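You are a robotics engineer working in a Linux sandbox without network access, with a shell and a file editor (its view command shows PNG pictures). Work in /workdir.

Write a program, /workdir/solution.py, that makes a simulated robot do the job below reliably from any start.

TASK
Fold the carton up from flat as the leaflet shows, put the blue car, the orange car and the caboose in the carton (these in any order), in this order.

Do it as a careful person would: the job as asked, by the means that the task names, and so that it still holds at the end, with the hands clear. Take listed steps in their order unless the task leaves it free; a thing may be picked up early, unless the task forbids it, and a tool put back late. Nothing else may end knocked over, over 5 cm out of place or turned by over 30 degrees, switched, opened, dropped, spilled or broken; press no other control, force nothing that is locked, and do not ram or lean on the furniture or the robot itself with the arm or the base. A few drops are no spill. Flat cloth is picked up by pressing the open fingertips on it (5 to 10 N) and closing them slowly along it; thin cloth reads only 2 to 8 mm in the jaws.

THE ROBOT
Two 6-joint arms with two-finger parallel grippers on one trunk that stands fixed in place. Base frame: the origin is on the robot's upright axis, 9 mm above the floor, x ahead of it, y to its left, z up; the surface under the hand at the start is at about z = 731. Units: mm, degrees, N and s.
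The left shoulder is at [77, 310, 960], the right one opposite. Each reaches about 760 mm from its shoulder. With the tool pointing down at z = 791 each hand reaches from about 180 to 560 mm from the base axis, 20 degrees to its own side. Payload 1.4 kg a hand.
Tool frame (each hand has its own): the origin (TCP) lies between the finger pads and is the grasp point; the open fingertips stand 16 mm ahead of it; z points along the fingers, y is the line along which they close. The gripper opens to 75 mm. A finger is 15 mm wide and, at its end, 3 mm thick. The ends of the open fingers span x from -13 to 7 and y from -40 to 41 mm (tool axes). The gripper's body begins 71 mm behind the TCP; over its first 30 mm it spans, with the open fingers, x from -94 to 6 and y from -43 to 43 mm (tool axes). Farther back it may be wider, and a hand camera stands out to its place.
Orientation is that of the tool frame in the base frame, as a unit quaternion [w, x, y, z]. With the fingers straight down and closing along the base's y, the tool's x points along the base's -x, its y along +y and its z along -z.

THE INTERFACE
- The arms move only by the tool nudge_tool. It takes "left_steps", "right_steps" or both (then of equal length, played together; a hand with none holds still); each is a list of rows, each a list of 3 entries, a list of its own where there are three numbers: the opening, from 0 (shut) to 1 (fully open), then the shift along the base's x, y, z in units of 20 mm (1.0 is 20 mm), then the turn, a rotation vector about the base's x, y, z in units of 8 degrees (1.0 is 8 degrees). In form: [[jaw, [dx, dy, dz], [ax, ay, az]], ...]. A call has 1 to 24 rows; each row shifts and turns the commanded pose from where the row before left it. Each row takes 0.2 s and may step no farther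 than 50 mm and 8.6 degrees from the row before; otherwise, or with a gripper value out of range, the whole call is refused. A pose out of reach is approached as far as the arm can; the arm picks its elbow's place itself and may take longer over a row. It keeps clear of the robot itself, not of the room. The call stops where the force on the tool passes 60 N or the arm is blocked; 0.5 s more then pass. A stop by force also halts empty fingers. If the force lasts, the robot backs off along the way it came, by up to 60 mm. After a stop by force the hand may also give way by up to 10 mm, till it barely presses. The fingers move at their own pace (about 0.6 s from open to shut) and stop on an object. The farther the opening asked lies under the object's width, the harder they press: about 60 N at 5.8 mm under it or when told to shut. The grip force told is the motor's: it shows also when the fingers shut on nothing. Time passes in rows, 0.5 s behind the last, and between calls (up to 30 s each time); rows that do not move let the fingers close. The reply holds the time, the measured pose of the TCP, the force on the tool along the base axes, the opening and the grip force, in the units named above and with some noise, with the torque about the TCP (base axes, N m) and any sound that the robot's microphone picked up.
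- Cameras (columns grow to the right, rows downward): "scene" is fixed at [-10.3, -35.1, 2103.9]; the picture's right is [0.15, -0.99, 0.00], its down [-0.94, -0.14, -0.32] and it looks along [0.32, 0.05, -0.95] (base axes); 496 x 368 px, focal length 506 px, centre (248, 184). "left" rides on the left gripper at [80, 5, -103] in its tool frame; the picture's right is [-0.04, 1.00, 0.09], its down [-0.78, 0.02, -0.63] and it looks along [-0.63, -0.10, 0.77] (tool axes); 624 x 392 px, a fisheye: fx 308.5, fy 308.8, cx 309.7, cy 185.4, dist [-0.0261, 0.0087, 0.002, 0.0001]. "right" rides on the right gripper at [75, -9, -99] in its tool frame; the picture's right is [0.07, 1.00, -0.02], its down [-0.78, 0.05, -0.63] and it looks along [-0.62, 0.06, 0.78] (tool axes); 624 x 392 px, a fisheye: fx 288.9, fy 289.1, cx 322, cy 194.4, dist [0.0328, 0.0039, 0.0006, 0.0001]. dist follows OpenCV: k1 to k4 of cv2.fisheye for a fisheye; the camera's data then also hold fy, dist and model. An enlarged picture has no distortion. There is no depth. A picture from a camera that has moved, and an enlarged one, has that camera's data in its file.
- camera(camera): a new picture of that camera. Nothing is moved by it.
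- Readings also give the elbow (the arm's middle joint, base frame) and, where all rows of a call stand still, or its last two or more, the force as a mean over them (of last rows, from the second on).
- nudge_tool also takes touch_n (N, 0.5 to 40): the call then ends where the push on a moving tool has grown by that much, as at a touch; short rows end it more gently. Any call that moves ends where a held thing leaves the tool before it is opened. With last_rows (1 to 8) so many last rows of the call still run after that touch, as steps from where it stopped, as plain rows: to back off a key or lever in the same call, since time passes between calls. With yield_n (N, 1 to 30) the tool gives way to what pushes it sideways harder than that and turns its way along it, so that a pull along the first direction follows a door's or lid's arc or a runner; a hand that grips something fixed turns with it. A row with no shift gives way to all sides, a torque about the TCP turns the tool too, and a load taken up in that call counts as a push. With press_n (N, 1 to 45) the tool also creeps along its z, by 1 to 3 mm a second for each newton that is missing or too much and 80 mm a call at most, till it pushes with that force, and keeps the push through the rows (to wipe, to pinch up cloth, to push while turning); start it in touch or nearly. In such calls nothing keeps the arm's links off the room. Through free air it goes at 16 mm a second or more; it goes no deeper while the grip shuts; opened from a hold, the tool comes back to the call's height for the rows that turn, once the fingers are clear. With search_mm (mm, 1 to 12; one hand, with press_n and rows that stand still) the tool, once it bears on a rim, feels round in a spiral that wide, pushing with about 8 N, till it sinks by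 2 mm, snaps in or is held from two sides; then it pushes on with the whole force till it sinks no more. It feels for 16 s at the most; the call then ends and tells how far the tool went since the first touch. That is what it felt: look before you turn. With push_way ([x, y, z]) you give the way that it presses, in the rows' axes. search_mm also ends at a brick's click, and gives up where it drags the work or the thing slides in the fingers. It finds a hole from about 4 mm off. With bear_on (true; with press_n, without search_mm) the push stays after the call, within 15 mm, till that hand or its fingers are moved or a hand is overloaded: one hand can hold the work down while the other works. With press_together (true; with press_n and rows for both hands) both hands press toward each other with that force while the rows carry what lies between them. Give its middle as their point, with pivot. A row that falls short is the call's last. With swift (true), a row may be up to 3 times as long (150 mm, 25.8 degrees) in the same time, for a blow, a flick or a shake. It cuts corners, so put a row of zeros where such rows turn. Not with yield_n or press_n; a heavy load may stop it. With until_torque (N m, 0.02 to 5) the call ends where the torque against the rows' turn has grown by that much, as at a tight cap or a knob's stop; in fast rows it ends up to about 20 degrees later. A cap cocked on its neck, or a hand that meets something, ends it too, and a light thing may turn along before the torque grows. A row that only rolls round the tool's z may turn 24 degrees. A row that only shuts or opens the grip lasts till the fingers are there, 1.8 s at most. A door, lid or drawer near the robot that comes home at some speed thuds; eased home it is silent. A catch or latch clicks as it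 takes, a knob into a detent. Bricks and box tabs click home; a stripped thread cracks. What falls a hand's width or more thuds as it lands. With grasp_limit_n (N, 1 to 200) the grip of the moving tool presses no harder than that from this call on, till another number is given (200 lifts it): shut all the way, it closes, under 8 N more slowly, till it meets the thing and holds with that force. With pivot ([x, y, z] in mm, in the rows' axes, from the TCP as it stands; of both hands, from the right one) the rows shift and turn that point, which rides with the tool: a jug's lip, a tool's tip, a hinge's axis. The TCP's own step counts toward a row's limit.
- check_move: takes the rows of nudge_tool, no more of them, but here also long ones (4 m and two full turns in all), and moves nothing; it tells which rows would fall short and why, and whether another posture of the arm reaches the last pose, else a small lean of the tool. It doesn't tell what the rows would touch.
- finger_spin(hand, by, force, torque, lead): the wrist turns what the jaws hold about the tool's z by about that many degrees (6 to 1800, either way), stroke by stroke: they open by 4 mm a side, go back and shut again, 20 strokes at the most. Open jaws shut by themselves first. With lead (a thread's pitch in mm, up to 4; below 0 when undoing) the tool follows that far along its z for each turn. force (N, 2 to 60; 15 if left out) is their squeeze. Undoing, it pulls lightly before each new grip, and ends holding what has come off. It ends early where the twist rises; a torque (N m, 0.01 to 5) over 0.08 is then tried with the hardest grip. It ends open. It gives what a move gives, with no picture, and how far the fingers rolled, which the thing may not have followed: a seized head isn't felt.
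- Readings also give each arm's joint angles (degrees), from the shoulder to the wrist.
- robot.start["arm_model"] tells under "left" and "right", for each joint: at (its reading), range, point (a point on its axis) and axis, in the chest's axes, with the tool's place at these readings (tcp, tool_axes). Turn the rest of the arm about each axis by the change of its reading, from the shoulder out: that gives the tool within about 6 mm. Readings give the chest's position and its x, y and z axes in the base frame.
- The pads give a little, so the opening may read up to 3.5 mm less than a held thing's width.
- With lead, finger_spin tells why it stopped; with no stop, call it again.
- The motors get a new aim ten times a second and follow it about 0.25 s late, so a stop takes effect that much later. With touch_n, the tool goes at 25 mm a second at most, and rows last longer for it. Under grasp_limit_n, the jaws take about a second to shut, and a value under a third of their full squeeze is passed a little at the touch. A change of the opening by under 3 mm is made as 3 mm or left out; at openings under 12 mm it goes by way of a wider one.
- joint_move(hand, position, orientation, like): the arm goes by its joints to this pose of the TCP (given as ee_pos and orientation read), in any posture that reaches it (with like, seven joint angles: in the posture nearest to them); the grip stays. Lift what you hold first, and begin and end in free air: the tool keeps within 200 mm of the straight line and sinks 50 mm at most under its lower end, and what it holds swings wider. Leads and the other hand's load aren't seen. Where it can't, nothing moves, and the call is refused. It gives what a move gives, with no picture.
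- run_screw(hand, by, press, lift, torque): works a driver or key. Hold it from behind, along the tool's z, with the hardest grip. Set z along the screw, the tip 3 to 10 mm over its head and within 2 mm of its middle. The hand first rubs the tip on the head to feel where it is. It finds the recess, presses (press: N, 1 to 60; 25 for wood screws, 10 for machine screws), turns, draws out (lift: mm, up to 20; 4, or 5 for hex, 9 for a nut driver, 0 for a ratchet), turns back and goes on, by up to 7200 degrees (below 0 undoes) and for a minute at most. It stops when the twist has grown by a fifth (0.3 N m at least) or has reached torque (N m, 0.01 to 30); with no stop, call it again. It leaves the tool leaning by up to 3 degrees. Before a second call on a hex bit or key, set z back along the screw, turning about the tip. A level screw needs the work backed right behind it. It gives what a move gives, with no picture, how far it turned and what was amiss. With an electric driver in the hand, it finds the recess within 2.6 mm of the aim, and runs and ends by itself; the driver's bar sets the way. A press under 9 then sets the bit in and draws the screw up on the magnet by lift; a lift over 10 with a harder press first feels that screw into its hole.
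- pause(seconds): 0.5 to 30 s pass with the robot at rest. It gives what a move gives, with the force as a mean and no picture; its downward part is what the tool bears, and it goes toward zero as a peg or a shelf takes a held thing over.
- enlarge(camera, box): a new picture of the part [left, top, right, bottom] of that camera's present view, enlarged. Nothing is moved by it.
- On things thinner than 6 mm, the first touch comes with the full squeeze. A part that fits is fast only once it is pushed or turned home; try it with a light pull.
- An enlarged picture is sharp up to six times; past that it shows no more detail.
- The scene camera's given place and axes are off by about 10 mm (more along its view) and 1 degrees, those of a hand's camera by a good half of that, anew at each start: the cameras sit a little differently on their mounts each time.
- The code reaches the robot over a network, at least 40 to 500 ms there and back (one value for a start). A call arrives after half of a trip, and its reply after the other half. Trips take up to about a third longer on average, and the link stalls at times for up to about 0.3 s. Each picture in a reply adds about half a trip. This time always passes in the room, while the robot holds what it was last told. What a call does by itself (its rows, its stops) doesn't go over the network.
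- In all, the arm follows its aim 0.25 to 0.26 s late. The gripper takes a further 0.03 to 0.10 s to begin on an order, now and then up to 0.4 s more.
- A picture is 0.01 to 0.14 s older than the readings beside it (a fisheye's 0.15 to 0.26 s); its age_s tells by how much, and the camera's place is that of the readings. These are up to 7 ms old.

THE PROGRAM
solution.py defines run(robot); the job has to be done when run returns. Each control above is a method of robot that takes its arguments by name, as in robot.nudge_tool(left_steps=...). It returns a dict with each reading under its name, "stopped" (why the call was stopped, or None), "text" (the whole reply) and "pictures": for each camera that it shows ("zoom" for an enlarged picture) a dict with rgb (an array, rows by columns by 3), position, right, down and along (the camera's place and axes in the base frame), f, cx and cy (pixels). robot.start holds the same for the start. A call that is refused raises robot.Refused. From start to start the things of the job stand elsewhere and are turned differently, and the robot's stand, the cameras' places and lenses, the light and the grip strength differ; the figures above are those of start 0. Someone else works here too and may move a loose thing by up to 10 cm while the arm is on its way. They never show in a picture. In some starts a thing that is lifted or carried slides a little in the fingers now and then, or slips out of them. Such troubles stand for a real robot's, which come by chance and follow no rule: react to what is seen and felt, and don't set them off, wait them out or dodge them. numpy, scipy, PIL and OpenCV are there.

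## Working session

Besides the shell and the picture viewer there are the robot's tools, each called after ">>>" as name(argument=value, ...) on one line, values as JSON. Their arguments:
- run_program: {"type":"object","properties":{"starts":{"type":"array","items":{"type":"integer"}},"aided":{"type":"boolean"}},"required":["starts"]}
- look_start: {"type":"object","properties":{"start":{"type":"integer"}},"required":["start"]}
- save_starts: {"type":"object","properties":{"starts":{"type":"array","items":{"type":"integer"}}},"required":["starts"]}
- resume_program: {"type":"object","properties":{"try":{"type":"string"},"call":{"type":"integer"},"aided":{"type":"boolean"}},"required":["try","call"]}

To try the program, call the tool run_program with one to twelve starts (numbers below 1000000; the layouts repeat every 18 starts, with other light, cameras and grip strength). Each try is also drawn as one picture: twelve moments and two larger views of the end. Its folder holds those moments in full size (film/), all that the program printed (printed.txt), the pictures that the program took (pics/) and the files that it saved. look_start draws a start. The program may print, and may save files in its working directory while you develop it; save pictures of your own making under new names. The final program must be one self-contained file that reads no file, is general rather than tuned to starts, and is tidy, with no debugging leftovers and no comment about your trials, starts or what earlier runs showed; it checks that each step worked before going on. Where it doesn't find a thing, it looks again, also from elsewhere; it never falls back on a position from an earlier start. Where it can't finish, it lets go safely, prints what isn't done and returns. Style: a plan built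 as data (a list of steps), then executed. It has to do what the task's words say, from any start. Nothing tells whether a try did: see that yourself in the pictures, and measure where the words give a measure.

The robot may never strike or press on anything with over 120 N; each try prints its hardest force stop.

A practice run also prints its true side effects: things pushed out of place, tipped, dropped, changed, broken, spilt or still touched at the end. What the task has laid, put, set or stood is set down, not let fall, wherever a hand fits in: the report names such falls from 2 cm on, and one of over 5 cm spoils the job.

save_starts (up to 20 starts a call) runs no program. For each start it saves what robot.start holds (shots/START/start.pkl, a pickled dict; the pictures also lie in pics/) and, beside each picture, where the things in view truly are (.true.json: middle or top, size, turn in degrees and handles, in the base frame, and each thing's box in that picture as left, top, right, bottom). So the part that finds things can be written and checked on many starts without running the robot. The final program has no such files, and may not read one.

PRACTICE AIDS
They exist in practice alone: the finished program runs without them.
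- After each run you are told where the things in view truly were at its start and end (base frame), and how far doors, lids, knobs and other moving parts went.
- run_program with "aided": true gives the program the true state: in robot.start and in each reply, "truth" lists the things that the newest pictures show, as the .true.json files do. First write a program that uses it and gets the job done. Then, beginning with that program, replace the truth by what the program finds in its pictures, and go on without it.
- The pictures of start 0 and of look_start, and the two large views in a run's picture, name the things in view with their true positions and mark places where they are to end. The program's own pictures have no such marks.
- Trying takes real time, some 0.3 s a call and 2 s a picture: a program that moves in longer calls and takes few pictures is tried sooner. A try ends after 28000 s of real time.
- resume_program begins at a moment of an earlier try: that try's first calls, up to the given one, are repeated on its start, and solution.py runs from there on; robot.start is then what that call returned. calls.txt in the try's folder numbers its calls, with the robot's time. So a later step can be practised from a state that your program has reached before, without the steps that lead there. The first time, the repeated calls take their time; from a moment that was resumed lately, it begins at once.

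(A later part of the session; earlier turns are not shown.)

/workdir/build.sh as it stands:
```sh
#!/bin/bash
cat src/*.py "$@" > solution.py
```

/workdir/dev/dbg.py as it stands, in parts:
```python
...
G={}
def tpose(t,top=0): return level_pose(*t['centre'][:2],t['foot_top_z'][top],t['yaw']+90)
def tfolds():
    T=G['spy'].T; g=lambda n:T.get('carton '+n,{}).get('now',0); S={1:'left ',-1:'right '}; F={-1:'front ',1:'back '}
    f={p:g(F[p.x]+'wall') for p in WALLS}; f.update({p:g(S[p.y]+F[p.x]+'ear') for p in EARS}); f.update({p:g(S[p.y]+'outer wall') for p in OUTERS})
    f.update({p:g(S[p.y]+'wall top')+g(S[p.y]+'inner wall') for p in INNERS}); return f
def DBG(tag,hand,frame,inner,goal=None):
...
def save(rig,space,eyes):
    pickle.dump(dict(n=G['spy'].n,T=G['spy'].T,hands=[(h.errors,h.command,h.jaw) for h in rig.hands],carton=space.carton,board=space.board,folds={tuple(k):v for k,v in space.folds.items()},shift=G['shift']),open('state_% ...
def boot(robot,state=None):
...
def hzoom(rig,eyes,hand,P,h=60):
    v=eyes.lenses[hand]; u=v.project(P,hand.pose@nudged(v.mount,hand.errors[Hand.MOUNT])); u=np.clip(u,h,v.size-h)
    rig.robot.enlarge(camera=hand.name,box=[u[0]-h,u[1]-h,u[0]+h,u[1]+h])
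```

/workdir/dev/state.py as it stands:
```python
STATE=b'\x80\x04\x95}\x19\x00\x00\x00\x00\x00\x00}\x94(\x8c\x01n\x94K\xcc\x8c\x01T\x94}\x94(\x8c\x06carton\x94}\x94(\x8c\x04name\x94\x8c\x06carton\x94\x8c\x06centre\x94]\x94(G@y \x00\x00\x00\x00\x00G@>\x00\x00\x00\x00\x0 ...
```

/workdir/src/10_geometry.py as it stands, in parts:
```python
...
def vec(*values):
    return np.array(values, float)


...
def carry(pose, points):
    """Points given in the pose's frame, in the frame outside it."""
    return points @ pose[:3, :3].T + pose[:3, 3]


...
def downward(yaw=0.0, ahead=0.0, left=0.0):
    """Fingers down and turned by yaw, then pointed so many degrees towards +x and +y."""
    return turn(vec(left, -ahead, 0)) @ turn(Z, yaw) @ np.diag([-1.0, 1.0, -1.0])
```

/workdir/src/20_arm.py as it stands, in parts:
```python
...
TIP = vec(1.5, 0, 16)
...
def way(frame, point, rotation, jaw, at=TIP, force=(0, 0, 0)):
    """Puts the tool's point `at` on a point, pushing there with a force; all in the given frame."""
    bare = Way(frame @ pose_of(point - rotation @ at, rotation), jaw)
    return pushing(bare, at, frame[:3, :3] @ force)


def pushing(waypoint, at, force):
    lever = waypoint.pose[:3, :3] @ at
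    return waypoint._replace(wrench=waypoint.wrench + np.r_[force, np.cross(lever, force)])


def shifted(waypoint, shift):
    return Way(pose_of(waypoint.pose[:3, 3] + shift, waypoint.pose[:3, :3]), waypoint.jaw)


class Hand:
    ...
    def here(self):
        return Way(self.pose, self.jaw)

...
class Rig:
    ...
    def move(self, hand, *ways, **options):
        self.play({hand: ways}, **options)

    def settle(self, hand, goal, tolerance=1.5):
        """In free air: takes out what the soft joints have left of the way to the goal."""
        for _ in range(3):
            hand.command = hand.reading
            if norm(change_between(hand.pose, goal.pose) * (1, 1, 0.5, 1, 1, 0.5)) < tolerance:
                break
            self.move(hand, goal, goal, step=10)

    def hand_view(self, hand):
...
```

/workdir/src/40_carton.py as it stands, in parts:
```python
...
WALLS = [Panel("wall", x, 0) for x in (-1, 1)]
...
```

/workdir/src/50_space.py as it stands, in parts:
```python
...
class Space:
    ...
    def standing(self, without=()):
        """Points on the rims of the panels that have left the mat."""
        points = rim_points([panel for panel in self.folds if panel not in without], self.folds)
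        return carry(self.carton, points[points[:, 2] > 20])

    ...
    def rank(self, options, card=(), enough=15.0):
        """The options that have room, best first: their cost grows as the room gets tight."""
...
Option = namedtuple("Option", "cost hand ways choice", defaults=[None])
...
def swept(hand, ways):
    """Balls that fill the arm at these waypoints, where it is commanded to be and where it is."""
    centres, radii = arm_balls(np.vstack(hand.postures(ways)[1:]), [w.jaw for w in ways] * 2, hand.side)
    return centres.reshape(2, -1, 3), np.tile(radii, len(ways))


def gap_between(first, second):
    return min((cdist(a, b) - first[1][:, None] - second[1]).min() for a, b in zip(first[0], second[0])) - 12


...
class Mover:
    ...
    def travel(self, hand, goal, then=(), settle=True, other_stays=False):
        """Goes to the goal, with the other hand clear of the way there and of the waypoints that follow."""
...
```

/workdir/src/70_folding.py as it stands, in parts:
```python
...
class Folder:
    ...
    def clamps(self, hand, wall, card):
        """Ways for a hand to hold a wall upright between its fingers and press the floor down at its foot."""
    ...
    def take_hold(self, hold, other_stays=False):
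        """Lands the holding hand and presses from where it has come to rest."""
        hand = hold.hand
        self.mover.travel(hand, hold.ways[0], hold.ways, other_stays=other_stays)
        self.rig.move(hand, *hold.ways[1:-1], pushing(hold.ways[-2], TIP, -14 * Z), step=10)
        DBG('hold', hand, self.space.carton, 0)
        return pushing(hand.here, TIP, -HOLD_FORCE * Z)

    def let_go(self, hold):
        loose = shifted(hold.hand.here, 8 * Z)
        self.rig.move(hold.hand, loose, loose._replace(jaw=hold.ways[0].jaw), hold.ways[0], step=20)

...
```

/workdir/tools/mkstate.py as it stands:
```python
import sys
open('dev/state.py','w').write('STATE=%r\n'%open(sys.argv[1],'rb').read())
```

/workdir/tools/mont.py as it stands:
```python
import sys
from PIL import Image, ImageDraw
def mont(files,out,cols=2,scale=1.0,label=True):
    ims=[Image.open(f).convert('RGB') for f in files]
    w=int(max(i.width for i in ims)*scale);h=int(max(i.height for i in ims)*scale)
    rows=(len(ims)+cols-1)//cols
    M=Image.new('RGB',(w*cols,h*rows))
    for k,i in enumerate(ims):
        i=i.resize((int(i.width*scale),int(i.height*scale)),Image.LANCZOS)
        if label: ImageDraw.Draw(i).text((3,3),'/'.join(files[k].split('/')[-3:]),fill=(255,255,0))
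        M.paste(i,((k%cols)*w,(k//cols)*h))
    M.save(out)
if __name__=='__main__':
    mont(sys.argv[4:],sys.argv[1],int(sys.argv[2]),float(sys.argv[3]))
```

View /workdir/start0/pics/000_scene.png

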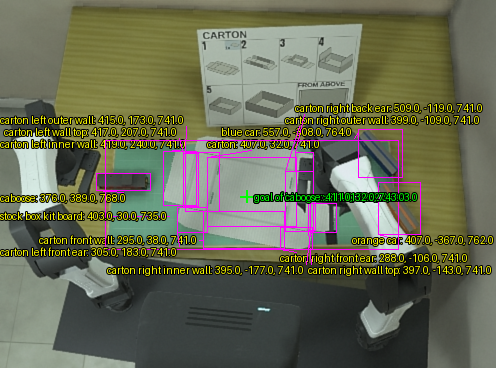

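```bash
cd /workdir && cat runs/035_start0/printed.txt | tail -30; tail -16 runs/035_start0/calls.txt | cut -c1-200; ls runs/035_start0 runs/035_start0/pics; tail -60 runs/034_start0/printed.txt | cut -c1-170
```

```text
208 sq l [ -1.9 109.3  27.6] w12 g15 F [ 1 -1  6] bw=87 fw=83 lbe=90 lfe=90 liw=124 low=90 lwt=48 rbe=5 rfe=64 riw=27 rwt=2 c=(410, 36, 741, -94)
209 sq l [ -1.7 110.8  26.8] w9 g22 F [ 4 -2  5] fw=84 liw=121 lwt=58
210 sq l [ -1.7 110.8  26.7] w9 g21 F [ 4 -2  4] lwt=59
211 sq l [ -1.7 110.8  26.7] w9 g22 F [ 4 -1  4] 
212 sq l [ -1.8 110.7  26.7] w8 g35 F [ 4 -2  5] liw=120 c=(409, 36, 741, -94)
213 sq l [ -1.8 110.7  26.7] w8 g35 F [ 5 -2  5] 
214 sq l [ -1.9 110.4  26.6] w8 g59 F [1 0 6] 
216 open l [ -1.5 109.8  26. ] w40 g0 F [ 0 -1  2] liw=107 low=89 lwt=48
217 up l [  2.7 107.8 108.7] w40 g0 F [ 1  0 -3] lbe=86 lfe=79 liw=69 low=54 lwt=32
227 508.1 s nudge_tool
228 508.1 s camera
229 508.3 s camera
230 508.4 s camera
231 511.0 s nudge_tool
232 513.5 s nudge_tool
233 516.1 s nudge_tool
234 518.7 s nudge_tool
235 521.2 s nudge_tool
236 523.8 s nudge_tool
237 526.4 s nudge_tool
238 526.5 s enlarge
239 527.9 s nudge_tool
240 529.0 s nudge_tool
241 529.1 s camera
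242 529.2 s camera
runs/035_start0:
calls.txt
film
film.png
pics
printed.txt
solution.py
state_207.pkl

runs/035_start0/pics:
266_left.json
266_left.png
267_right.json
267_right.png
268_scene.json
268_scene.png
276_zoom.json
276_zoom.png
279_left.json
279_left.png
280_right.json
280_right.png
  team left None 4 [-15.  25.   3.]
144 hold l [-16.7  29.7   1.4] w0 g41 F [-6  3  6] 
150 w12 r [12.7  3.5  3.9] w0 g42 F [-6 -4  1] bw=88 lbe=63 rbe=8 c=(403, 31, 741, -98)
151 w16 r [2.9 2.3 0. ] w0 g42 F [ 1  0 -3] bw=71 c=(403, 31, 741, -99)
157 land r [-248.9    4.7   -1.7] w65 g0 F [-1  5 13] 
158 close r [-244.9    6.8   -4. ] w58 g15 F [ 1 -2 26] c=(403, 30, 741, -99)
159 tilt r [-225.     4.7   20.1] w44 g0 F [ 2 -1 27] bw=59 rbe=5 riw=2 rwt=-2 c=(402, 30, 741, -98)
160 rel r [-235.     1.7   55.8] w65 g0 F [ 1 -1 -2] bw=58 riw=4 c=(402, 31, 741, -98)
166 land r [-246.9    6.3   -2.6] w65 g1 F [ 1 -3 15] rwt=-1
167 close r [-244.7    9.3   -5. ] w62 g10 F [ 1 -3 28] c=(402, 30, 741, -98)
168 tilt r [-233.8    8.    27.4] w59 g14 F [ 0 -2 30] riw=35 rwt=0
169 rel r [-236.6    8.1   57.9] w65 g0 F [ 0 -1 -3] riw=12
  team right (0, -90, 0, -20) 0 [  -0.  -145.3  137.1]
  team left None 6 [-15.  50.   3.]
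173 hold l [-16.6  52.7   0.4] w0 g41 F [-4  2 12] 
178 w5 r [ 0.2  2.8 -2.7] w75 g0 F [ 0 -3 -7] riw=34 row=1 rwt=10
179 w10 r [-2.1  5.2  4.4] w65 g0 F [-6 -3  1] riw=27 row=0 rwt=2
180 w15 r [ 1.1 15.2  7.6] w65 g0 F [-6 -5  3] bw=51
181 w18 r [ 1.5  1.4 -2.7] w65 g0 F [ 1  1 -3] 
187 land l [-246.1   -5.7   -2.9] w65 g0 F [ 1  4 10] 
188 close l [-237.7   -5.8   -5.3] w55 g12 F [ 0  1 26] c=(402, 31, 741, -98)
189 tilt l [-226.4   -6.3   23.8] w54 g11 F [ 1  0 29] lbe=80 liw=31
190 rel l [-229.7   -6.1   60.8] w65 g0 F [ 1  3 -2] lbe=81 liw=7 lwt=-1 c=(402, 30, 742, -99)
  team left (0, 90, 0, -20) 0 [ -0.  145.3 137.1]
  team right None 6 [-15. -50.   3.]
195 hold r [-14.8 -54.    0.5] w0 g46 F [1 0 8] bw=53 c=(402, 30, 741, -99)
200 w5 l [-3.6 -3.2 -3. ] w75 g0 F [ 1  3 -4] lbe=63 liw=19 low=9 lwt=6
201 w10 l [-4.3  4.2  0.3] w65 g2 F [-1  4  3] lbe=64 liw=20 low=53 lwt=9
202 w15 l [-6.4  0.8  3.6] w65 g1 F [-5  7  5] bw=51 fw=59 lbe=128 lfe=141 liw=12 low=108 lwt=2
203 w18 l [-0.4  0.3 -4.2] w65 g0 F [ 1  0 -4] fw=58 lfe=77 low=53
  team left 12 0 [ -0.  109.7  87.2]
  team right None 21 [-81.5 -75.    3. ]
  team right None 21 [ 81.5 -75.    3. ]
210 hold r [-82.1 -83.    1.8] w6 g2 F [-4 -2  8] bw=52 fw=85 lbe=67 lfe=83 low=48 c=(409, 36, 741, -94)
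214 w3 l [-2.3 -0.2  2.5] w14 g0 F [-5  1  1] lfe=84 low=54 lwt=3
215 w6 l [-2.9 -0.8  0.2] w14 g0 F [-2  2 -2] lbe=88 lfe=89 liw=13 low=85 lwt=4
216 w9 l [-2.5  0.7  5.1] w40 g0 F [-1  0  6] lbe=105 lfe=106 liw=33 low=92 lwt=19
217 w12 l [-2.8 -3.4  7.8] w62 g1 F [-1  1  9] lbe=116 lfe=108 liw=50 lwt=23
223 hold r [ 80.7 -79.5  -1.3] w6 g1 F [0 0 3] bw=86 fw=77 lbe=90 lfe=92 liw=56 low=90 c=(410, 36, 741, -94)
224 w3 l [-2.4 -4.3  7.3] w58 g1 F [0 0 9] fw=78 lfe=91 liw=87 lwt=16
225 w6 l [-2.  -6.9 11.7] w46 g15 F [ 0 -1 19] fw=79 lfe=90 liw=102 low=89
226 w9 l [ -2.2 -11.6  13.5] w40 g19 F [ 1 -1 19] bw=87 fw=80 liw=108 lwt=20
227 w12 l [-2.1 -8.3 10.3] w32 g17 F [-3  0 16] fw=81 liw=113 lwt=26
228 w15 l [-1.7 -7.1  5.2] w30 g7 F [ 6 -3  6] fw=82 liw=118 low=90 lwt=30
229 w17 l [ 0.3  0.6 -2.6] w29 g0 F [ 1  0 -4] lbe=87 lfe=82 liw=73 low=69 lwt=15
  team right 12 0 [  -0.  -109.7   87.2]
  team left None 4 [-81.5  75.    3. ]
  team left None 9 [81.5 75.   3. ]
236 hold l [-84.4  74.3   2.1] w39 g0 F [-4  3  7] bw=67 fw=70 lbe=72 lfe=77 liw=65 low=53 lwt=14
239 w3 r [0.3 4.3 2.7] w15 g0 F [-7 -3  0] fw=84 lbe=68 lfe=82 low=46
240 w6 r [1.6 7.4 1.8] w15 g0 F [-7 -4  0] 
241 w9 r [-2.5  5.7 -0.3] w40 g0 F [4 3 0] 
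242 w12 r [-2.5  1.7 -0.5] w61 g0 F [-7 -3  2] 
248 hold l [72.8 80.3 -0.8] w30 g1 F [ 5 -2  7] bw=79 fw=71 lbe=70 lfe=77 liw=64 low=32 c=(405, 35, 741, -93)
249 w3 r [-2.6 -0.9 -0.2] w57 g0 F [-1 -1  3] bw=90 lbe=66 low=4 lwt=13
250 w6 r [ 0.8 -3.8 -1.1] w41 g0 F [-7 -4  2] 
251 w9 r [1.2 4.5 1.7] w15 g0 F [-1 -1  1] 
252 w12 r [0.9 3.9 1.5] w6 g0 F [-7 -4  1] 
253 w15 r [0.8 4.  1.7] w30 g0 F [-6 -5  2] 
254 w17 r [-0.2  4.8 -1.5] w30 g0 F [ 7  3 -2] 
```

```bash
cd /workdir && python3 tools/mont.py tmp/m.png 2 0.8 runs/035_start0/pics/276_zoom.png runs/035_start0/pics/279_left.png runs/035_start0/pics/280_right.png runs/035_start0/pics/267_right.png; python3 - <<'E'
import json
d=json.load(open('shots/0/pics/000_scene.true.json')) if False else None
import glob
for f in glob.glob('shots/0/pics/*.true.json'):
    for t in json.load(open(f))['things']: print(f[-16:],t['name'],t.get('handles'),t.get('pivot'))
E
```

```text
_scene.true.json carton None None
_scene.true.json blue car None None
_scene.true.json carton inside None None
_scene.true.json orange car None None
_scene.true.json caboose None None
_scene.true.json carton right front ear [[290.0, -139.0, 741.0]] [288.0, -69.0, 741.0]
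_scene.true.json carton right wall top None [397.0, -140.0, 741.0]
_scene.true.json carton right inner wall [[393.0, -199.0, 741.0]] [397.0, -146.0, 741.0]
_scene.true.json carton right outer wall None [401.0, -79.0, 741.0]
_scene.true.json carton front wall None [326.0, 37.0, 741.0]
_scene.true.json carton left inner wall [[421.0, 262.0, 741.0]] [417.0, 210.0, 741.0]
_scene.true.json carton right back ear [[503.0, -151.0, 741.0]] [513.0, -82.0, 741.0]
_scene.true.json stock box kit board None None
_scene.true.json carton left front ear [[311.0, 215.0, 741.0]] [301.0, 146.0, 741.0]
_scene.true.json carton left wall top None [417.0, 203.0, 741.0]
_scene.true.json carton left outer wall None [413.0, 142.0, 741.0]
_right.true.json carton None None
_right.true.json blue car None None
_right.true.json carton inside None None
_right.true.json orange car None None
_right.true.json caboose None None
_right.true.json carton right front ear [[290.0, -139.0, 741.0]] [288.0, -69.0, 741.0]
_right.true.json carton right wall top None [397.0, -140.0, 741.0]
_right.true.json carton right inner wall [[393.0, -199.0, 741.0]] [397.0, -146.0, 741.0]
_right.true.json carton right outer wall None [401.0, -79.0, 741.0]
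_right.true.json carton front wall None [326.0, 37.0, 741.0]
_right.true.json carton left inner wall [[421.0, 262.0, 741.0]] [417.0, 210.0, 741.0]
_right.true.json carton right back ear [[503.0, -151.0, 741.0]] [513.0, -82.0, 741.0]
_right.true.json stock box kit board None None
_right.true.json carton left front ear [[311.0, 215.0, 741.0]] [301.0, 146.0, 741.0]
_right.true.json carton left wall top None [417.0, 203.0, 741.0]
_right.true.json carton left outer wall None [413.0, 142.0, 741.0]
0_left.true.json carton None None
0_left.true.json blue car None None
0_left.true.json carton inside None None
0_left.true.json orange car None None
0_left.true.json caboose None None
0_left.true.json carton right front ear [[290.0, -139.0, 741.0]] [288.0, -69.0, 741.0]
0_left.true.json carton right wall top None [397.0, -140.0, 741.0]
0_left.true.json carton right inner wall [[393.0, -199.0, 741.0]] [397.0, -146.0, 741.0]
0_left.true.json carton right outer wall None [401.0, -79.0, 741.0]
0_left.true.json carton front wall None [326.0, 37.0, 741.0]
0_left.true.json carton left inner wall [[421.0, 262.0, 741.0]] [417.0, 210.0, 741.0]
0_left.true.json carton right back ear [[503.0, -151.0, 741.0]] [513.0, -82.0, 741.0]
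0_left.true.json stock box kit board None None
0_left.true.json carton left front ear [[311.0, 215.0, 741.0]] [301.0, 146.0, 741.0]
0_left.true.json carton left wall top None [417.0, 203.0, 741.0]
0_left.true.json carton left outer wall None [413.0, 142.0, 741.0]
```

View /workdir/tmp/m.png

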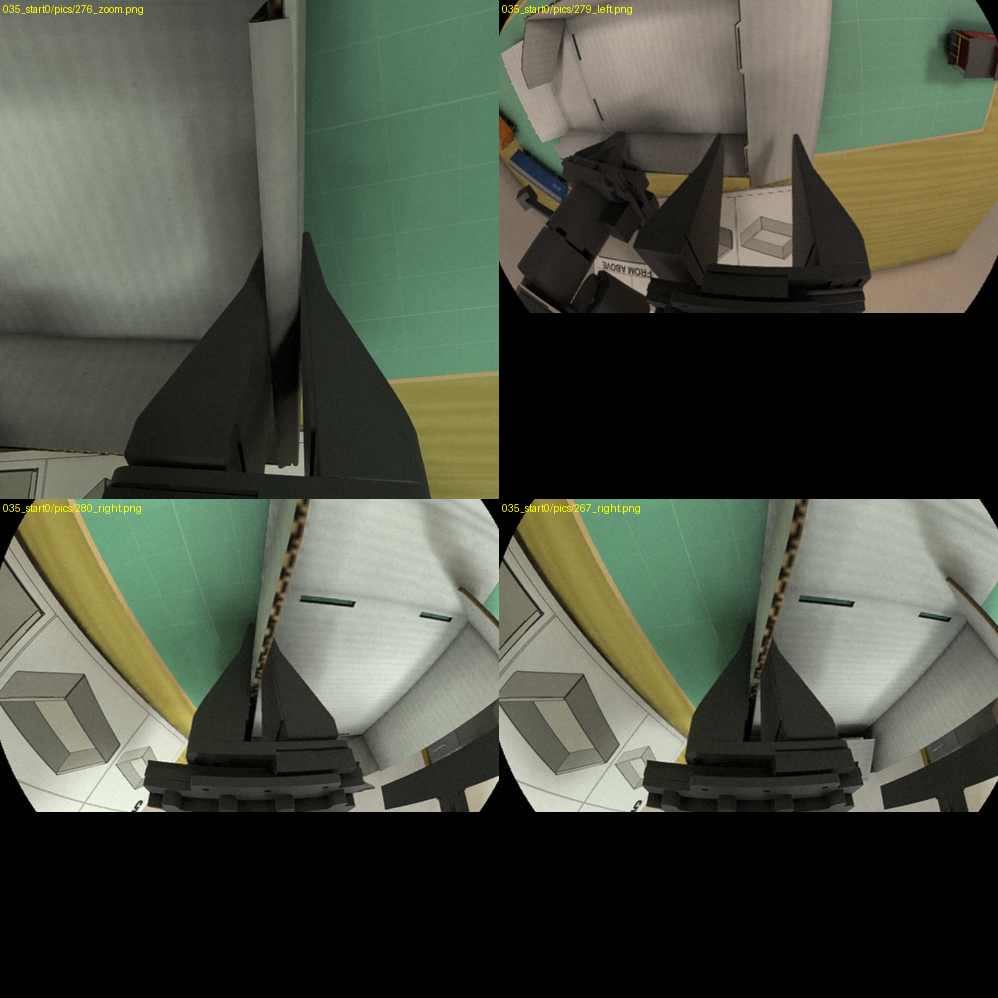

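```bash
cd /workdir && cat > dev/t3.py <<'E'
def run(robot):
    rig,space,mover,eyes,f=boot(robot,STATE); h=rig.left
    h.command=h.reading; h.jaw=3; here=h.here
    for lim,F in ((25,15),(25,25),(25,35),(25,45),(18,45),(12,35)):
        rig.move(h,*[pushing(h.here,TIP,-F*Z)]*4,grasp_limit_n=lim); DBG('dn%d'%F,h,space.carton,0)
        if 'click' in rig.heard: break
    hzoom(rig,eyes,h,carry(space.carton,vec(0,100,30)),150)
    rig.move(h,*[h.here._replace(jaw=40)]*5,grasp_limit_n=200); DBG('open',h,space.carton,0)
    rig.move(h,shifted(h.here,90*Z)); DBG('up',h,space.carton,0); rig.hand_view(h)
E
python3 tools/mkstate.py runs/035_start0/state_207.pkl; ./build.sh dev/dbg.py dev/state.py dev/t3.py
```

```text
(no output)
```

>>> resume_program(try="035_start0", call=232, aided=true)

```text
start 0: the program ran to its end; ended at 525 s after 13 calls; force stops 0; side effects: stock box is still touched; stock box back is still touched; stock box left inner is still touched; picture: runs/036_start0/film.png
truly, at the start (base frame, mm): carton middle [407.0, 32.0, 741.0], turned -93.0 degrees; blue car middle [557.0, -308.0, 764.0], turned -135.0 degrees; carton inside top [411.0, 32.0, 743.0], turned -93.0 degrees; orange car middle [407.0, -367.0, 762.0], turned 41.0 degrees; caboose middle [376.0, 389.0, 768.0], turned -83.0 degrees; carton right front ear middle [288.0, -106.0, 741.0], turned to -0.0 degrees (shut 90.0, open 0.0); carton right wall top middle [397.0, -143.0, 741.0], turned to 0.0 degrees (shut 90.0, open 0.0); carton right inner wall middle [395.0, -177.0, 741.0], turned to 0.0 degrees (shut 90.0, open 0.0); carton right outer wall middle [399.0, -109.0, 741.0], turned to 0.0 degrees (shut 90.0, open 0.0); carton front wall middle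 [295.0, 38.0, 741.0], turned to -0.0 degrees (shut 90.0, open 0.0); carton left inner wall middle [419.0, 240.0, 741.0], turned to 0.0 degrees (shut 90.0, open 0.0); carton right back ear middle [509.0, -119.0, 741.0], turned to -0.0 degrees (shut 90.0, open 0.0); stock box kit board middle [403.0, 30.0, 735.0], turned -82.0 degrees; carton left front ear middle [305.0, 183.0, 741.0], turned to -0.0 degrees (shut 90.0, open 0.0); carton left wall top middle [417.0, 207.0, 741.0], turned to -0.0 degrees (shut 90.0, open 0.0); carton left outer wall middle [415.0, 173.0, 741.0], turned to 0.0 degrees (shut 90.0, open 0.0)
truly, at the end (base frame, mm): carton middle [410.0, 36.0, 741.0], turned -94.0 degrees; blue car middle [557.0, -308.0, 764.0], turned -135.0 degrees; carton inside top [414.0, 36.0, 743.0], turned -94.0 degrees; orange car middle [407.0, -367.0, 762.0], turned 41.0 degrees; caboose middle [376.0, 389.0, 768.0], turned -83.0 degrees; carton left inner wall middle [418.0, 154.0, 810.0], turned to 68.5 degrees (shut 90.0, open 0.0); carton left wall top middle [419.0, 181.0, 795.0], turned to 33.4 degrees (shut 90.0, open 0.0); carton right back ear middle [480.0, -113.0, 771.0], turned to 5.1 degrees (shut 90.0, open 0.0); carton left outer wall middle [418.0, 164.0, 767.0], turned to 55.1 degrees (shut 90.0, open 0.0); carton left front ear middle [364.0, 154.0, 779.0], turned to 78.5 degrees (shut 90.0, open 0.0); carton back wall middle [493.0, 31.0, 772.0], turned to 86.8 degrees (shut 90.0, open 0.0); carton left back ear middle [463.0, 143.0, 773.0], turned to 85.8 degrees (shut 90.0, open 0.0); carton right outer wall middle [400.0, -105.0, 741.0], turned to 0.0 degrees (shut 90.0, open 0.0); stock box kit board middle [402.0, 30.0, 735.0], turned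 -82.0 degrees; carton right wall top middle [398.0, -139.0, 742.0], turned to 1.9 degrees (shut 90.0, open 0.0); carton right front ear middle [345.0, -84.0, 778.0], turned to 63.6 degrees (shut 90.0, open 0.0)
truly, parts that move: carton right front ear turns from 90 (shut) to 0 (open) degrees: -0 at the start, -0 to 63.6 on the way, 63.6 at the end; carton right wall top turns from 90 (shut) to 0 (open) degrees: 0 at the start, 0 to 1.9 on the way, 1.9 at the end; carton right inner wall turns from 90 (shut) to 0 (open) degrees: 0 at the start, 0 to 26.6 on the way, 26.6 at the end; carton right outer wall turns from 90 (shut) to 0 (open) degrees: 0 at the start, 0 to 0 on the way, 0 at the end; carton front wall turns from 90 (shut) to 0 (open) degrees: -0 at the start, -0 to 84.1 on the way, 84.1 at the end; carton left inner wall turns from 90 (shut) to 0 (open) degrees: 0 at the start, 0 to 124.3 on the way, 68.5 at the end; carton right back ear turns from 90 (shut) to 0 (open) degrees: -0 at the start, -0 to 5.1 on the way, 5.1 at the end; carton left front ear turns from 90 (shut) to 0 (open) degrees: -0 at the start, -0 to 90 on the way, 78.5 at the end
211 dn15 l [ -2.3 111.   24.8] w9 g22 F [-4  1 17] bw=87 fw=84 lbe=90 lfe=90 liw=120 low=90 lwt=59 rbe=5 rfe=64 riw=27 rwt=2 c=(410, 36, 741, -94)
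212 dn25 l [ -3.8 111.   22.8] w9 g22 F [-1  1 28] liw=119 lwt=60
213 dn35 l [ -5.8 111.9  17.2] w9 g23 F [-1  1 30] lwt=61
214 dn45 l [ -6.  112.9   8.6] w9 g24 F [ 1 -1 34] liw=118 c=(409, 36, 741, -94)
215 dn45 l [ -4.5 112.5  -3.1] w9 g18 F [ 0 -1 28] liw=119
216 dn35 l [ -6.3 112.3  -7.7] w9 g13 F [ 0  0 32] 
218 open l [ -4.2 122.2  -0.3] w39 g0 F [ 6  5 22] 
219 up l [ -0.2 119.5  81.5] w40 g0 F [ 1  0 -3] lfe=79 liw=69 low=56 lwt=33 c=(410, 36, 741, -94)
```

```bash
cd /workdir && cat > dev/t3.py <<'E'
def run(robot):
    rig,space,mover,eyes,f=boot(robot,STATE); h,o=rig.left,rig.right
    T=G['spy'].T; space.carton=tpose(T['carton']); space.carton[:3,3]+=G['shift']; space.folds=tfolds()
    for a in rig.hands: a.command=a.reading
    h.jaw=0; o.jaw=6
    rig.move(h,*[h.here]*4,grasp_limit_n=8); DBG('light',h,space.carton,0)
    up=shifted(o.here,8*Z); rig.move(o,up,up._replace(jaw=75),up._replace(jaw=75),shifted(up,80*Z)._replace(jaw=75),grasp_limit_n=200); DBG('free',o,space.carton,0)
    hold=f.clamps(o,WALLS[0],space.standing([WALLS[0]]))
    balls=swept(h,[h.here]); hold=[x for x in hold if gap_between(balls,swept(o,x.ways))>8][0]
    f.take_hold(hold,other_stays=True)
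    p=o.here
    for F in (5,10,15):
        rig.move(o,*[pushing(p,TIP,-14*Z+F*space.carton[:3,0])._replace(jaw=0)]*4); DBG('push%d'%F,o,space.carton,0)
    for k in range(2):
        rig.move(h,*[h.here._replace(jaw=14)]*6,grasp_limit_n=200); DBG('relax',h,space.carton,0)
        rig.move(h,*[h.here._replace(jaw=8)]*6); DBG('sq',h,space.carton,0)
    rig.move(h,*[h.here._replace(jaw=0)]*4,grasp_limit_n=8); DBG('light',h,space.carton,0)
    f.let_go(hold); DBG('free',o,space.carton,0); save(rig,space,eyes)
    options=[]
    for x,yaw,ahead,left in product((-65,-50,-35,35,50,65),range(-120,121,30),(-20,-10,0,12,24),(0,12,24,36,48,60)):
        w=way(space.carton,vec(x,106,66),downward(yaw,ahead,left),0)
        options.append(Option(np.hypot(ahead,left),o,[shifted(w,14*Z),w,pushing(w,TIP,-25*Z)],(x,yaw,ahead,left)))
    c=[x for x in space.rank(options) if gap_between(balls,swept(o,x.ways))>3][0]; print(c.choice)
    mover.travel(o,c.ways[0],other_stays=True); DBG('over',o,space.carton,0); rig.hand_view(o)
    for F in (5,10,15,20,25,32):
        rig.move(o,*[pushing(c.ways[1],TIP,-F*Z)]*3,step=6); DBG('press%d'%F,o,space.carton,0)
    rig.hand_view(o); rig.hand_view(h)
    rig.move(o,c.ways[0])
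    rig.move(h,*[h.here._replace(jaw=40)]*5,grasp_limit_n=200); DBG('open',h,space.carton,0)
E
./build.sh dev/dbg.py dev/state.py dev/t3.py
```

```text
(no output)
```

>>> resume_program(try="035_start0", call=232, aided=true)

```text
start 0: the program crashed; ended at 542 s after 18 calls; force stops 0; side effects: stock box left side is still touched; stock box left inner is still touched; picture: runs/037_start0/film.png
truly, at the start (base frame, mm): carton middle [407.0, 32.0, 741.0], turned -93.0 degrees; blue car middle [557.0, -308.0, 764.0], turned -135.0 degrees; carton inside top [411.0, 32.0, 743.0], turned -93.0 degrees; orange car middle [407.0, -367.0, 762.0], turned 41.0 degrees; caboose middle [376.0, 389.0, 768.0], turned -83.0 degrees; carton right front ear middle [288.0, -106.0, 741.0], turned to -0.0 degrees (shut 90.0, open 0.0); carton right wall top middle [397.0, -143.0, 741.0], turned to 0.0 degrees (shut 90.0, open 0.0); carton right inner wall middle [395.0, -177.0, 741.0], turned to 0.0 degrees (shut 90.0, open 0.0); carton right outer wall middle [399.0, -109.0, 741.0], turned to 0.0 degrees (shut 90.0, open 0.0); carton front wall middle [295.0, 38.0, 741.0], turned to -0.0 degrees (shut 90.0, open 0.0); carton left inner wall middle [419.0, 240.0, 741.0], turned to 0.0 degrees (shut 90.0, open 0.0); carton right back ear middle [509.0, -119.0, 741.0], turned to -0.0 degrees (shut 90.0, open 0.0); stock box kit board middle [403.0, 30.0, 735.0], turned -82.0 degrees; carton left front ear middle [305.0, 183.0, 741.0], turned to -0.0 degrees (shut 90.0, open 0.0); carton left wall top middle [417.0, 207.0, 741.0], turned to -0.0 degrees (shut 90.0, open 0.0); carton left outer wall middle [415.0, 173.0, 741.0], turned to 0.0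 degrees (shut 90.0, open 0.0)
truly, at the end (base frame, mm): carton middle [446.0, 39.0, 745.0], turned -92.0 degrees; blue car middle [557.0, -308.0, 764.0], turned -135.0 degrees; carton inside top [450.0, 39.0, 746.0], turned -92.0 degrees; orange car middle [407.0, -367.0, 762.0], turned 41.0 degrees; caboose middle [376.0, 389.0, 768.0], turned -83.0 degrees; carton left inner wall middle [449.0, 144.0, 779.0], turned to 120.9 degrees (shut 90.0, open 0.0); carton left outer wall middle [449.0, 150.0, 775.0], turned to 90.4 degrees (shut 90.0, open 0.0); carton left wall top middle [448.0, 147.0, 807.0], turned to 58.6 degrees (shut 90.0, open 0.0); carton left front ear middle [401.0, 148.0, 776.0], turned to 90.0 degrees (shut 90.0, open 0.0); carton left back ear middle [496.0, 145.0, 779.0], turned to 90.0 degrees (shut 90.0, open 0.0); carton front wall middle [360.0, 42.0, 772.0], turned to 84.0 degrees (shut 90.0, open 0.0); carton right front ear middle [389.0, -83.0, 775.0], turned to 63.6 degrees (shut 90.0, open 0.0); stock box kit board middle [402.0, 31.0, 735.0], turned -82.0 degrees; carton back wall middle [530.0, 36.0, 778.0], turned to 84.1 degrees (shut 90.0, open 0.0); carton right outer wall middle [441.0, -102.0, 745.0], turned to 0.2 degrees (shut 90.0, open 0.0); carton right wall top middle [440.0, -136.0, 745.0], turned to 2.0 degrees (shut 90.0, open 0.0)
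truly, parts that move: carton right front ear turns from 90 (shut) to 0 (open) degrees: -0 at the start, -0 to 63.6 on the way, 63.6 at the end; carton right wall top turns from 90 (shut) to 0 (open) degrees: 0 at the start, 0 to 2 on the way, 2 at the end; carton right inner wall turns from 90 (shut) to 0 (open) degrees: 0 at the start, 0 to 26.6 on the way, 26.6 at the end; carton right outer wall turns from 90 (shut) to 0 (open) degrees: 0 at the start, 0 to 0.2 on the way, 0.2 at the end; carton front wall turns from 90 (shut) to 0 (open) degrees: -0 at the start, -0 to 89.5 on the way, 84 at the end; carton left inner wall turns from 90 (shut) to 0 (open) degrees: 0 at the start, 0 to 121.4 on the way, 120.9 at the end; carton right back ear turns from 90 (shut) to 0 (open) degrees: -0 at the start, -0 to 5.1 on the way, 5.1 at the end; carton left front ear turns from 90 (shut) to 0 (open) degrees: -0 at the start, -0 to 90 on the way, 90 at the end
211 light l [ -6.7 105.9  26.7] w9 g9 F [ 5 -2  5] bw=87 fw=84 lbe=90 lfe=90 liw=120 low=90 lwt=60 rbe=5 rfe=64 riw=27 rwt=2 c=(410, 36, 741, -94)
212 free r [ 67.2 -86.9  62.2] w75 g0 F [ 2  0 -4] liw=119 c=(409, 36, 741, -94)
216 hold r [-83.8 -61.9   2.2] w6 g0 F [-5 -5  7] bw=86 fw=87 liw=118 lwt=61 c=(408, 36, 741, -94)
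217 push5 r [-80.4 -62.4   2.3] w2 g60 F [-8 -3  6] fw=89 c=(409, 36, 741, -94)
218 push10 r [-76.4 -62.3   2.6] w2 g59 F [-10  -6   6] fw=90 c=(412, 37, 741, -93)
219 push15 r [-64.4 -62.7   3. ] w2 g60 F [-5 -2  3] fw=88 c=(420, 40, 741, -90)
220 relax l [  2.9 109.2  24.5] w12 g3 F [-2  2  4] bw=84 fw=84 liw=120 lwt=55 c=(438, 41, 743, -90)
221 sq l [  7.2 109.1  23.7] w9 g22 F [-1  3  5] liw=121 lwt=59 c=(440, 39, 743, -91)
222 relax l [ 10.  109.7  22.8] w14 g1 F [1 1 4] liw=118 lwt=55 c=(445, 41, 745, -91)
223 sq l [ 11.9 110.7  22.2] w9 g28 F [-7  3  5] liw=121 lwt=58 c=(446, 40, 745, -92)
224 light l [ 12.4 110.7  22.1] w9 g29 F [-1  1  6] c=(446, 39, 745, -92)
225 free r [-91.  -59.5  83.9] w75 g0 F [ 1  1 -3] lwt=59
(-65, -30, 12, 48)
Traceback (most recent call last):
  File "solution.py", line 1184, in run
    mover.travel(o,c.ways[0],other_stays=True); DBG('over',o,space.carton,0); rig.hand_view(o)
    ~~~~~~~~~~~~^^^^^^^^^^^^^^^^^^^^^^^^^^^^^^
  File "solution.py", line 715, in travel
    raise Trouble("no free way for the %s hand" % hand.name)
<run_path>.Trouble: no free way for the right hand
```

```bash
cd /workdir && tail -20 runs/037_start0/calls.txt | head -12; cat > dev/t3.py <<'E'
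def run(robot):
    rig,space,mover,eyes,f=boot(robot,STATE); h,o=rig.left,rig.right
    T=G['spy'].T; space.carton=tpose(T['carton']); space.carton[:3,3]+=G['shift']; space.folds=tfolds()
    for a in rig.hands: a.command=a.reading
    h.jaw=0; o.jaw=6
    up=shifted(o.here,8*Z); rig.move(o,up,up._replace(jaw=75),up._replace(jaw=75),shifted(up,90*Z)._replace(jaw=75),grasp_limit_n=200); DBG('free',o,space.carton,0)
    balls=swept(h,[h.here])
    options=[]
    for x,yaw,ahead,left in product((-65,-50,-35,35,50,65),range(-120,121,30),(-20,-10,0,12,24),(0,12,24,36,48,60)):
        w=way(space.carton,vec(x,106,66),downward(yaw,ahead,left),0)
        options.append(Option(np.hypot(ahead,left),o,[shifted(w,14*Z),w,pushing(w,TIP,-25*Z)],(x,yaw,ahead,left)))
    c=[x for x in space.rank(options) if gap_between(balls,swept(o,x.ways))>3][0]; print(c.choice)
    rig.move(o,shifted(c.ways[0],40*Z-90*Y),c.ways[0]); rig.settle(o,c.ways[0]); DBG('over',o,space.carton,0); rig.hand_view(o)
    for F in (5,10,15,20,25,32):
        rig.move(o,*[pushing(c.ways[1],TIP,-F*Z)]*3,step=6); DBG('press%d'%F,o,space.carton,0)
        if 'click' in rig.heard: break
    rig.hand_view(o); rig.hand_view(h)
    rig.move(o,c.ways[0])
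    rig.robot.nudge_tool(left_steps=[[.5,[0,0,0],[0,0,0]]]*5,grasp_limit_n=200); DBG('open',h,space.carton,0)
E
./build.sh dev/dbg.py dev/state.py dev/t3.py
```

```text
231 511.0 s nudge_tool
232 513.5 s nudge_tool
233 513.6 s camera
234 513.7 s camera
235 513.8 s camera
236 515.2 s nudge_tool
237 517.6 s nudge_tool
238 520.2 s nudge_tool
239 521.5 s nudge_tool
240 522.5 s nudge_tool
241 526.4 s nudge_tool
242 527.7 s nudge_tool
```

>>> resume_program(try="037_start0", call=241, aided=true)

```text
start 0: the program ran to its end; ended at 551 s after 19 calls; force stops 0; side effects: stock box left inner is still touched; picture: runs/038_start0/film.png
truly, at the start (base frame, mm): carton middle [407.0, 32.0, 741.0], turned -93.0 degrees; blue car middle [557.0, -308.0, 764.0], turned -135.0 degrees; carton inside top [411.0, 32.0, 743.0], turned -93.0 degrees; orange car middle [407.0, -367.0, 762.0], turned 41.0 degrees; caboose middle [376.0, 389.0, 768.0], turned -83.0 degrees; carton right front ear middle [288.0, -106.0, 741.0], turned to -0.0 degrees (shut 90.0, open 0.0); carton right wall top middle [397.0, -143.0, 741.0], turned to 0.0 degrees (shut 90.0, open 0.0); carton right inner wall middle [395.0, -177.0, 741.0], turned to 0.0 degrees (shut 90.0, open 0.0); carton right outer wall middle [399.0, -109.0, 741.0], turned to 0.0 degrees (shut 90.0, open 0.0); carton front wall middle [295.0, 38.0, 741.0], turned to -0.0 degrees (shut 90.0, open 0.0); carton left inner wall middle [419.0, 240.0, 741.0], turned to 0.0 degrees (shut 90.0, open 0.0); carton right back ear middle [509.0, -119.0, 741.0], turned to -0.0 degrees (shut 90.0, open 0.0); stock box kit board middle [403.0, 30.0, 735.0], turned -82.0 degrees; carton left front ear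 middle [305.0, 183.0, 741.0], turned to -0.0 degrees (shut 90.0, open 0.0); carton left wall top middle [417.0, 207.0, 741.0], turned to -0.0 degrees (shut 90.0, open 0.0); carton left outer wall middle [415.0, 173.0, 741.0], turned to 0.0 degrees (shut 90.0, open 0.0)
truly, at the end (base frame, mm): carton middle [408.0, 36.0, 741.0], turned -94.0 degrees; blue car middle [557.0, -308.0, 764.0], turned -135.0 degrees; carton inside top [412.0, 36.0, 743.0], turned -94.0 degrees; orange car middle [407.0, -367.0, 762.0], turned 41.0 degrees; caboose middle [376.0, 389.0, 768.0], turned -83.0 degrees; carton left inner wall middle [415.0, 131.0, 780.0], turned to 106.3 degrees (shut 90.0, open 0.0); carton left outer wall middle [416.0, 148.0, 772.0], turned to 88.6 degrees (shut 90.0, open 0.0); carton left wall top middle [416.0, 146.0, 805.0], turned to 49.7 degrees (shut 90.0, open 0.0); carton left front ear middle [368.0, 147.0, 774.0], turned to 89.5 degrees (shut 90.0, open 0.0); carton front wall middle [323.0, 43.0, 772.0], turned to 84.3 degrees (shut 90.0, open 0.0); stock box kit board middle [402.0, 31.0, 735.0], turned -82.0 degrees; carton back wall middle [492.0, 30.0, 772.0], turned to 84.3 degrees (shut 90.0, open 0.0); caboose fourth wheelset middle [382.0, 336.0, 746.0], turned to 0.0 degrees (shut 0.0, open 360.0); carton right front ear middle [348.0, -83.0, 774.0], turned to 63.6 degrees (shut 90.0, open 0.0); carton right outer wall middle [397.0, -105.0, 741.0], turned to -0.0 degrees (shut 90.0, open 0.0); carton right back ear middle [478.0, -114.0, 771.0], turned to 5.2 degrees (shut 90.0, open 0.0)
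truly, parts that move: carton right front ear turns from 90 (shut) to 0 (open) degrees: -0 at the start, -0 to 63.6 on the way, 63.6 at the end; carton right wall top turns from 90 (shut) to 0 (open) degrees: 0 at the start, 0 to 1.9 on the way, 1.9 at the end; carton right inner wall turns from 90 (shut) to 0 (open) degrees: 0 at the start, 0 to 26.6 on the way, 26.6 at the end; carton right outer wall turns from 90 (shut) to 0 (open) degrees: 0 at the start, 0 to 0 on the way, -0 at the end; carton front wall turns from 90 (shut) to 0 (open) degrees: -0 at the start, -0 to 87.1 on the way, 84.3 at the end; carton left inner wall turns from 90 (shut) to 0 (open) degrees: 0 at the start, 0 to 121 on the way, 106.3 at the end; carton right back ear turns from 90 (shut) to 0 (open) degrees: -0 at the start, -0 to 5.2 on the way, 5.2 at the end; carton left front ear turns from 90 (shut) to 0 (open) degrees: -0 at the start, -0 to 90 on the way, 89.5 at the end
211 free r [-79.2 -53.5  91.9] w75 g0 F [ 0  0 -2] bw=86 fw=87 lbe=90 lfe=90 liw=118 low=90 lwt=61 rbe=5 rfe=64 riw=27 rwt=2 c=(408, 36, 741, -94)
(-65, -30, 12, 48)
215 over r [-59.6 104.4  79.5] w0 g46 F [-1  0 -4] liw=119
217 press5 r [-64.5  96.8  57.9] w0 g46 F [ 0 -2  4] 
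218 press10 r [-66.7  88.6  45.8] w0 g46 F [-2 -2  4] 
219 press15 r [-64.2  83.   39.6] w0 g46 F [-2 -1  5] 
220 press20 r [-62.2  79.5  34.2] w0 g46 F [ 1 -1  8] 
221 press25 r [-62.9  77.5  31.8] w0 g46 F [ 2  0 12] 
222 press32 r [-64.8  74.4  27.8] w0 g46 F [ 3  3 18] 
226 open l [ -5.2 106.1  26.1] w9 g9 F [ 1 -1  3] bw=84 fw=84 liw=106 low=89 lwt=50
```

```bash
cd /workdir && ls runs/038_start0/pics/*.png; python3 tools/mont.py tmp/m.png 2 0.8 $(ls runs/038_start0/pics/*.png | tail -3); tail -18 runs/038_start0/calls.txt | head -9
```

```text
runs/038_start0/pics/284_left.png
runs/038_start0/pics/285_right.png
runs/038_start0/pics/286_scene.png
runs/038_start0/pics/292_right.png
runs/038_start0/pics/299_right.png
runs/038_start0/pics/300_left.png
243 526.5 s camera
244 526.7 s camera
245 528.9 s nudge_tool
246 533.8 s nudge_tool
247 534.8 s nudge_tool
248 535.8 s nudge_tool
249 536.7 s nudge_tool
250 536.8 s camera
251 539.0 s nudge_tool
```

View /workdir/tmp/m.png

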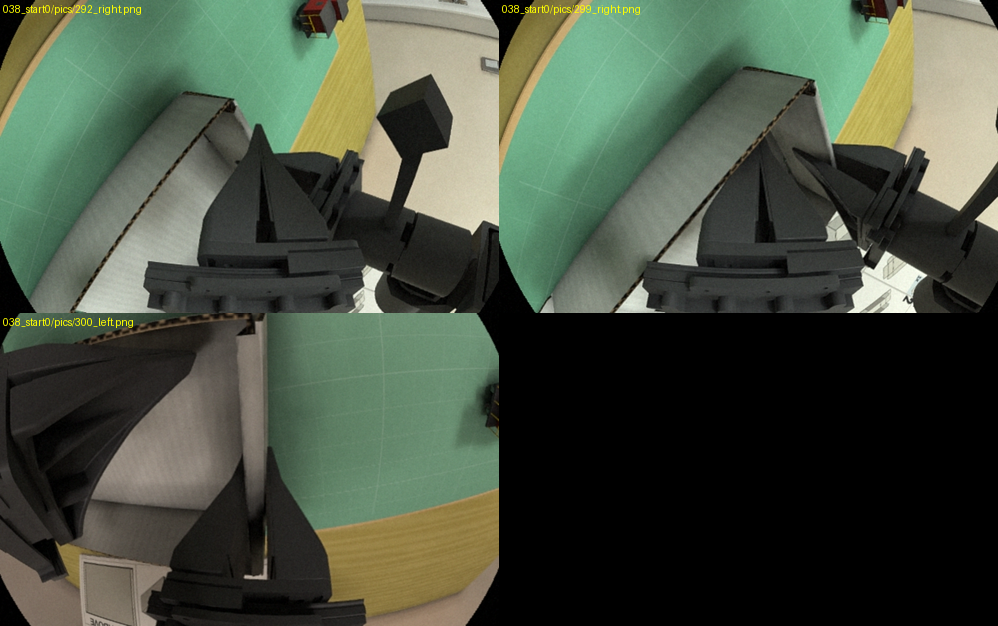

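```bash
cd /workdir && cat > dev/t3.py <<'E'
def run(robot):
    rig,space,mover,eyes,f=boot(robot,STATE); h,o=rig.left,rig.right
    T=G['spy'].T; space.carton=tpose(T['carton']); space.carton[:3,3]+=G['shift']; space.folds=tfolds()
    for a in rig.hands: a.command=a.reading
    h.jaw=0; o.jaw=0
    w=way(space.carton,vec(-55,113,63),downward(-30,12,48),0)
    rig.move(o,shifted(w,14*Z)); rig.settle(o,shifted(w,14*Z)); rig.move(o,w,shifted(w,-6*Z),step=5); DBG('land',o,space.carton,0); rig.hand_view(h)
    p=o.here
    for F in (5,10,15,20,25,32):
        rig.move(o,*[pushing(p,TIP,-F*Z)]*3,step=6); DBG('press%d'%F,o,space.carton,0)
        if 'click' in rig.heard: break
    rig.hand_view(o); rig.hand_view(h)
    rig.move(o,p,shifted(p,20*Z))
    rig.robot.nudge_tool(left_steps=[[.5,[0,0,0],[0,0,0]]]*5,grasp_limit_n=200); DBG('open',h,space.carton,0)
E
./build.sh dev/dbg.py dev/state.py dev/t3.py
```

```text
(no output)
```

>>> resume_program(try="038_start0", call=249, aided=true)

```text
start 0: the program ran to its end; ended at 554 s after 17 calls; force stops 0; side effects: stock box left inner is still touched; picture: runs/039_start0/film.png
truly, at the start (base frame, mm): carton middle [407.0, 32.0, 741.0], turned -93.0 degrees; blue car middle [557.0, -308.0, 764.0], turned -135.0 degrees; carton inside top [411.0, 32.0, 743.0], turned -93.0 degrees; orange car middle [407.0, -367.0, 762.0], turned 41.0 degrees; caboose middle [376.0, 389.0, 768.0], turned -83.0 degrees; carton right front ear middle [288.0, -106.0, 741.0], turned to -0.0 degrees (shut 90.0, open 0.0); carton right wall top middle [397.0, -143.0, 741.0], turned to 0.0 degrees (shut 90.0, open 0.0); carton right inner wall middle [395.0, -177.0, 741.0], turned to 0.0 degrees (shut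 90.0, open 0.0); carton right outer wall middle [399.0, -109.0, 741.0], turned to 0.0 degrees (shut 90.0, open 0.0); carton front wall middle [295.0, 38.0, 741.0], turned to -0.0 degrees (shut 90.0, open 0.0); carton left inner wall middle [419.0, 240.0, 741.0], turned to 0.0 degrees (shut 90.0, open 0.0); carton right back ear middle [509.0, -119.0, 741.0], turned to -0.0 degrees (shut 90.0, open 0.0); stock box kit board middle [403.0, 30.0, 735.0], turned -82.0 degrees; carton left front ear middle [305.0, 183.0, 741.0], turned to -0.0 degrees (shut 90.0, open 0.0); carton left wall top middle [417.0, 207.0, 741.0], turned to -0.0 degrees (shut 90.0, open 0.0); carton left outer wall middle [415.0, 173.0, 741.0], turned to 0.0 degrees (shut 90.0, open 0.0)
truly, at the end (base frame, mm): carton middle [409.0, 37.0, 741.0], turned -94.0 degrees; blue car middle [557.0, -308.0, 764.0], turned -135.0 degrees; carton inside top [412.0, 37.0, 743.0], turned -94.0 degrees; orange car middle [407.0, -367.0, 762.0], turned 41.0 degrees; caboose middle [376.0, 389.0, 768.0], turned -83.0 degrees; carton left inner wall middle [416.0, 131.0, 779.0], turned to 103.3 degrees (shut 90.0, open 0.0); carton left outer wall middle [417.0, 149.0, 772.0], turned to 88.8 degrees (shut 90.0, open 0.0); carton left wall top middle [417.0, 146.0, 805.0], turned to 52.6 degrees (shut 90.0, open 0.0); carton left front ear middle [369.0, 148.0, 775.0], turned to 89.5 degrees (shut 90.0, open 0.0); carton front wall middle [324.0, 44.0, 772.0], turned to 83.5 degrees (shut 90.0, open 0.0); stock box kit board middle [402.0, 31.0, 735.0], turned -82.0 degrees; carton back wall middle [493.0, 31.0, 772.0], turned to 83.5 degrees (shut 90.0, open 0.0); caboose fourth wheelset middle [382.0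, 336.0, 746.0], turned to 0.0 degrees (shut 0.0, open 360.0); carton right front ear middle [348.0, -82.0, 774.0], turned to 63.6 degrees (shut 90.0, open 0.0); carton right outer wall middle [398.0, -104.0, 741.0], turned to 0.0 degrees (shut 90.0, open 0.0); carton right back ear middle [479.0, -113.0, 771.0], turned to 5.2 degrees (shut 90.0, open 0.0)
truly, parts that move: carton right front ear turns from 90 (shut) to 0 (open) degrees: -0 at the start, -0 to 63.6 on the way, 63.6 at the end; carton right wall top turns from 90 (shut) to 0 (open) degrees: 0 at the start, 0 to 1.9 on the way, 1.9 at the end; carton right inner wall turns from 90 (shut) to 0 (open) degrees: 0 at the start, 0 to 26.6 on the way, 26.6 at the end; carton right outer wall turns from 90 (shut) to 0 (open) degrees: 0 at the start, 0 to 0 on the way, 0 at the end; carton front wall turns from 90 (shut) to 0 (open) degrees: -0 at the start, -0 to 87.1 on the way, 83.5 at the end; carton left inner wall turns from 90 (shut) to 0 (open) degrees: 0 at the start, 0 to 118.6 on the way, 103.3 at the end; carton right back ear turns from 90 (shut) to 0 (open) degrees: -0 at the start, -0 to 5.2 on the way, 5.2 at the end; carton left front ear turns from 90 (shut) to 0 (open) degrees: -0 at the start, -0 to 90 on the way, 89.5 at the end
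213 land r [-52.8 114.8  65.2] w0 g46 F [-5 -6  9] bw=86 fw=87 lbe=90 lfe=90 liw=119 low=90 lwt=61 rbe=5 rfe=64 riw=27 rwt=2 c=(408, 36, 743, -94)
215 press5 r [-53.8 114.8  64.9] w0 g46 F [ 1 -1  8] 
216 press10 r [-54.6 114.4  63.1] w0 g46 F [-1 -1 12] 
217 press15 r [-55.  113.3  60.7] w0 g46 F [-4 -4 19] liw=118 lwt=62
218 press20 r [-56.1 112.3  58.5] w0 g46 F [-2 -4 21] c=(408, 36, 744, -94)
219 press25 r [-56.5 111.   55.3] w0 g46 F [-4 -4 23] liw=116 lwt=63 c=(408, 37, 745, -94)
220 press32 r [-58.4 108.1  49.2] w0 g45 F [ 2  1 26] liw=115 lwt=65 c=(408, 37, 742, -94)
224 open l [ -4.9 106.8  26.1] w9 g9 F [-1  0  5] bw=84 fw=84 liw=103 low=89 lwt=53 c=(409, 37, 741, -94)
```

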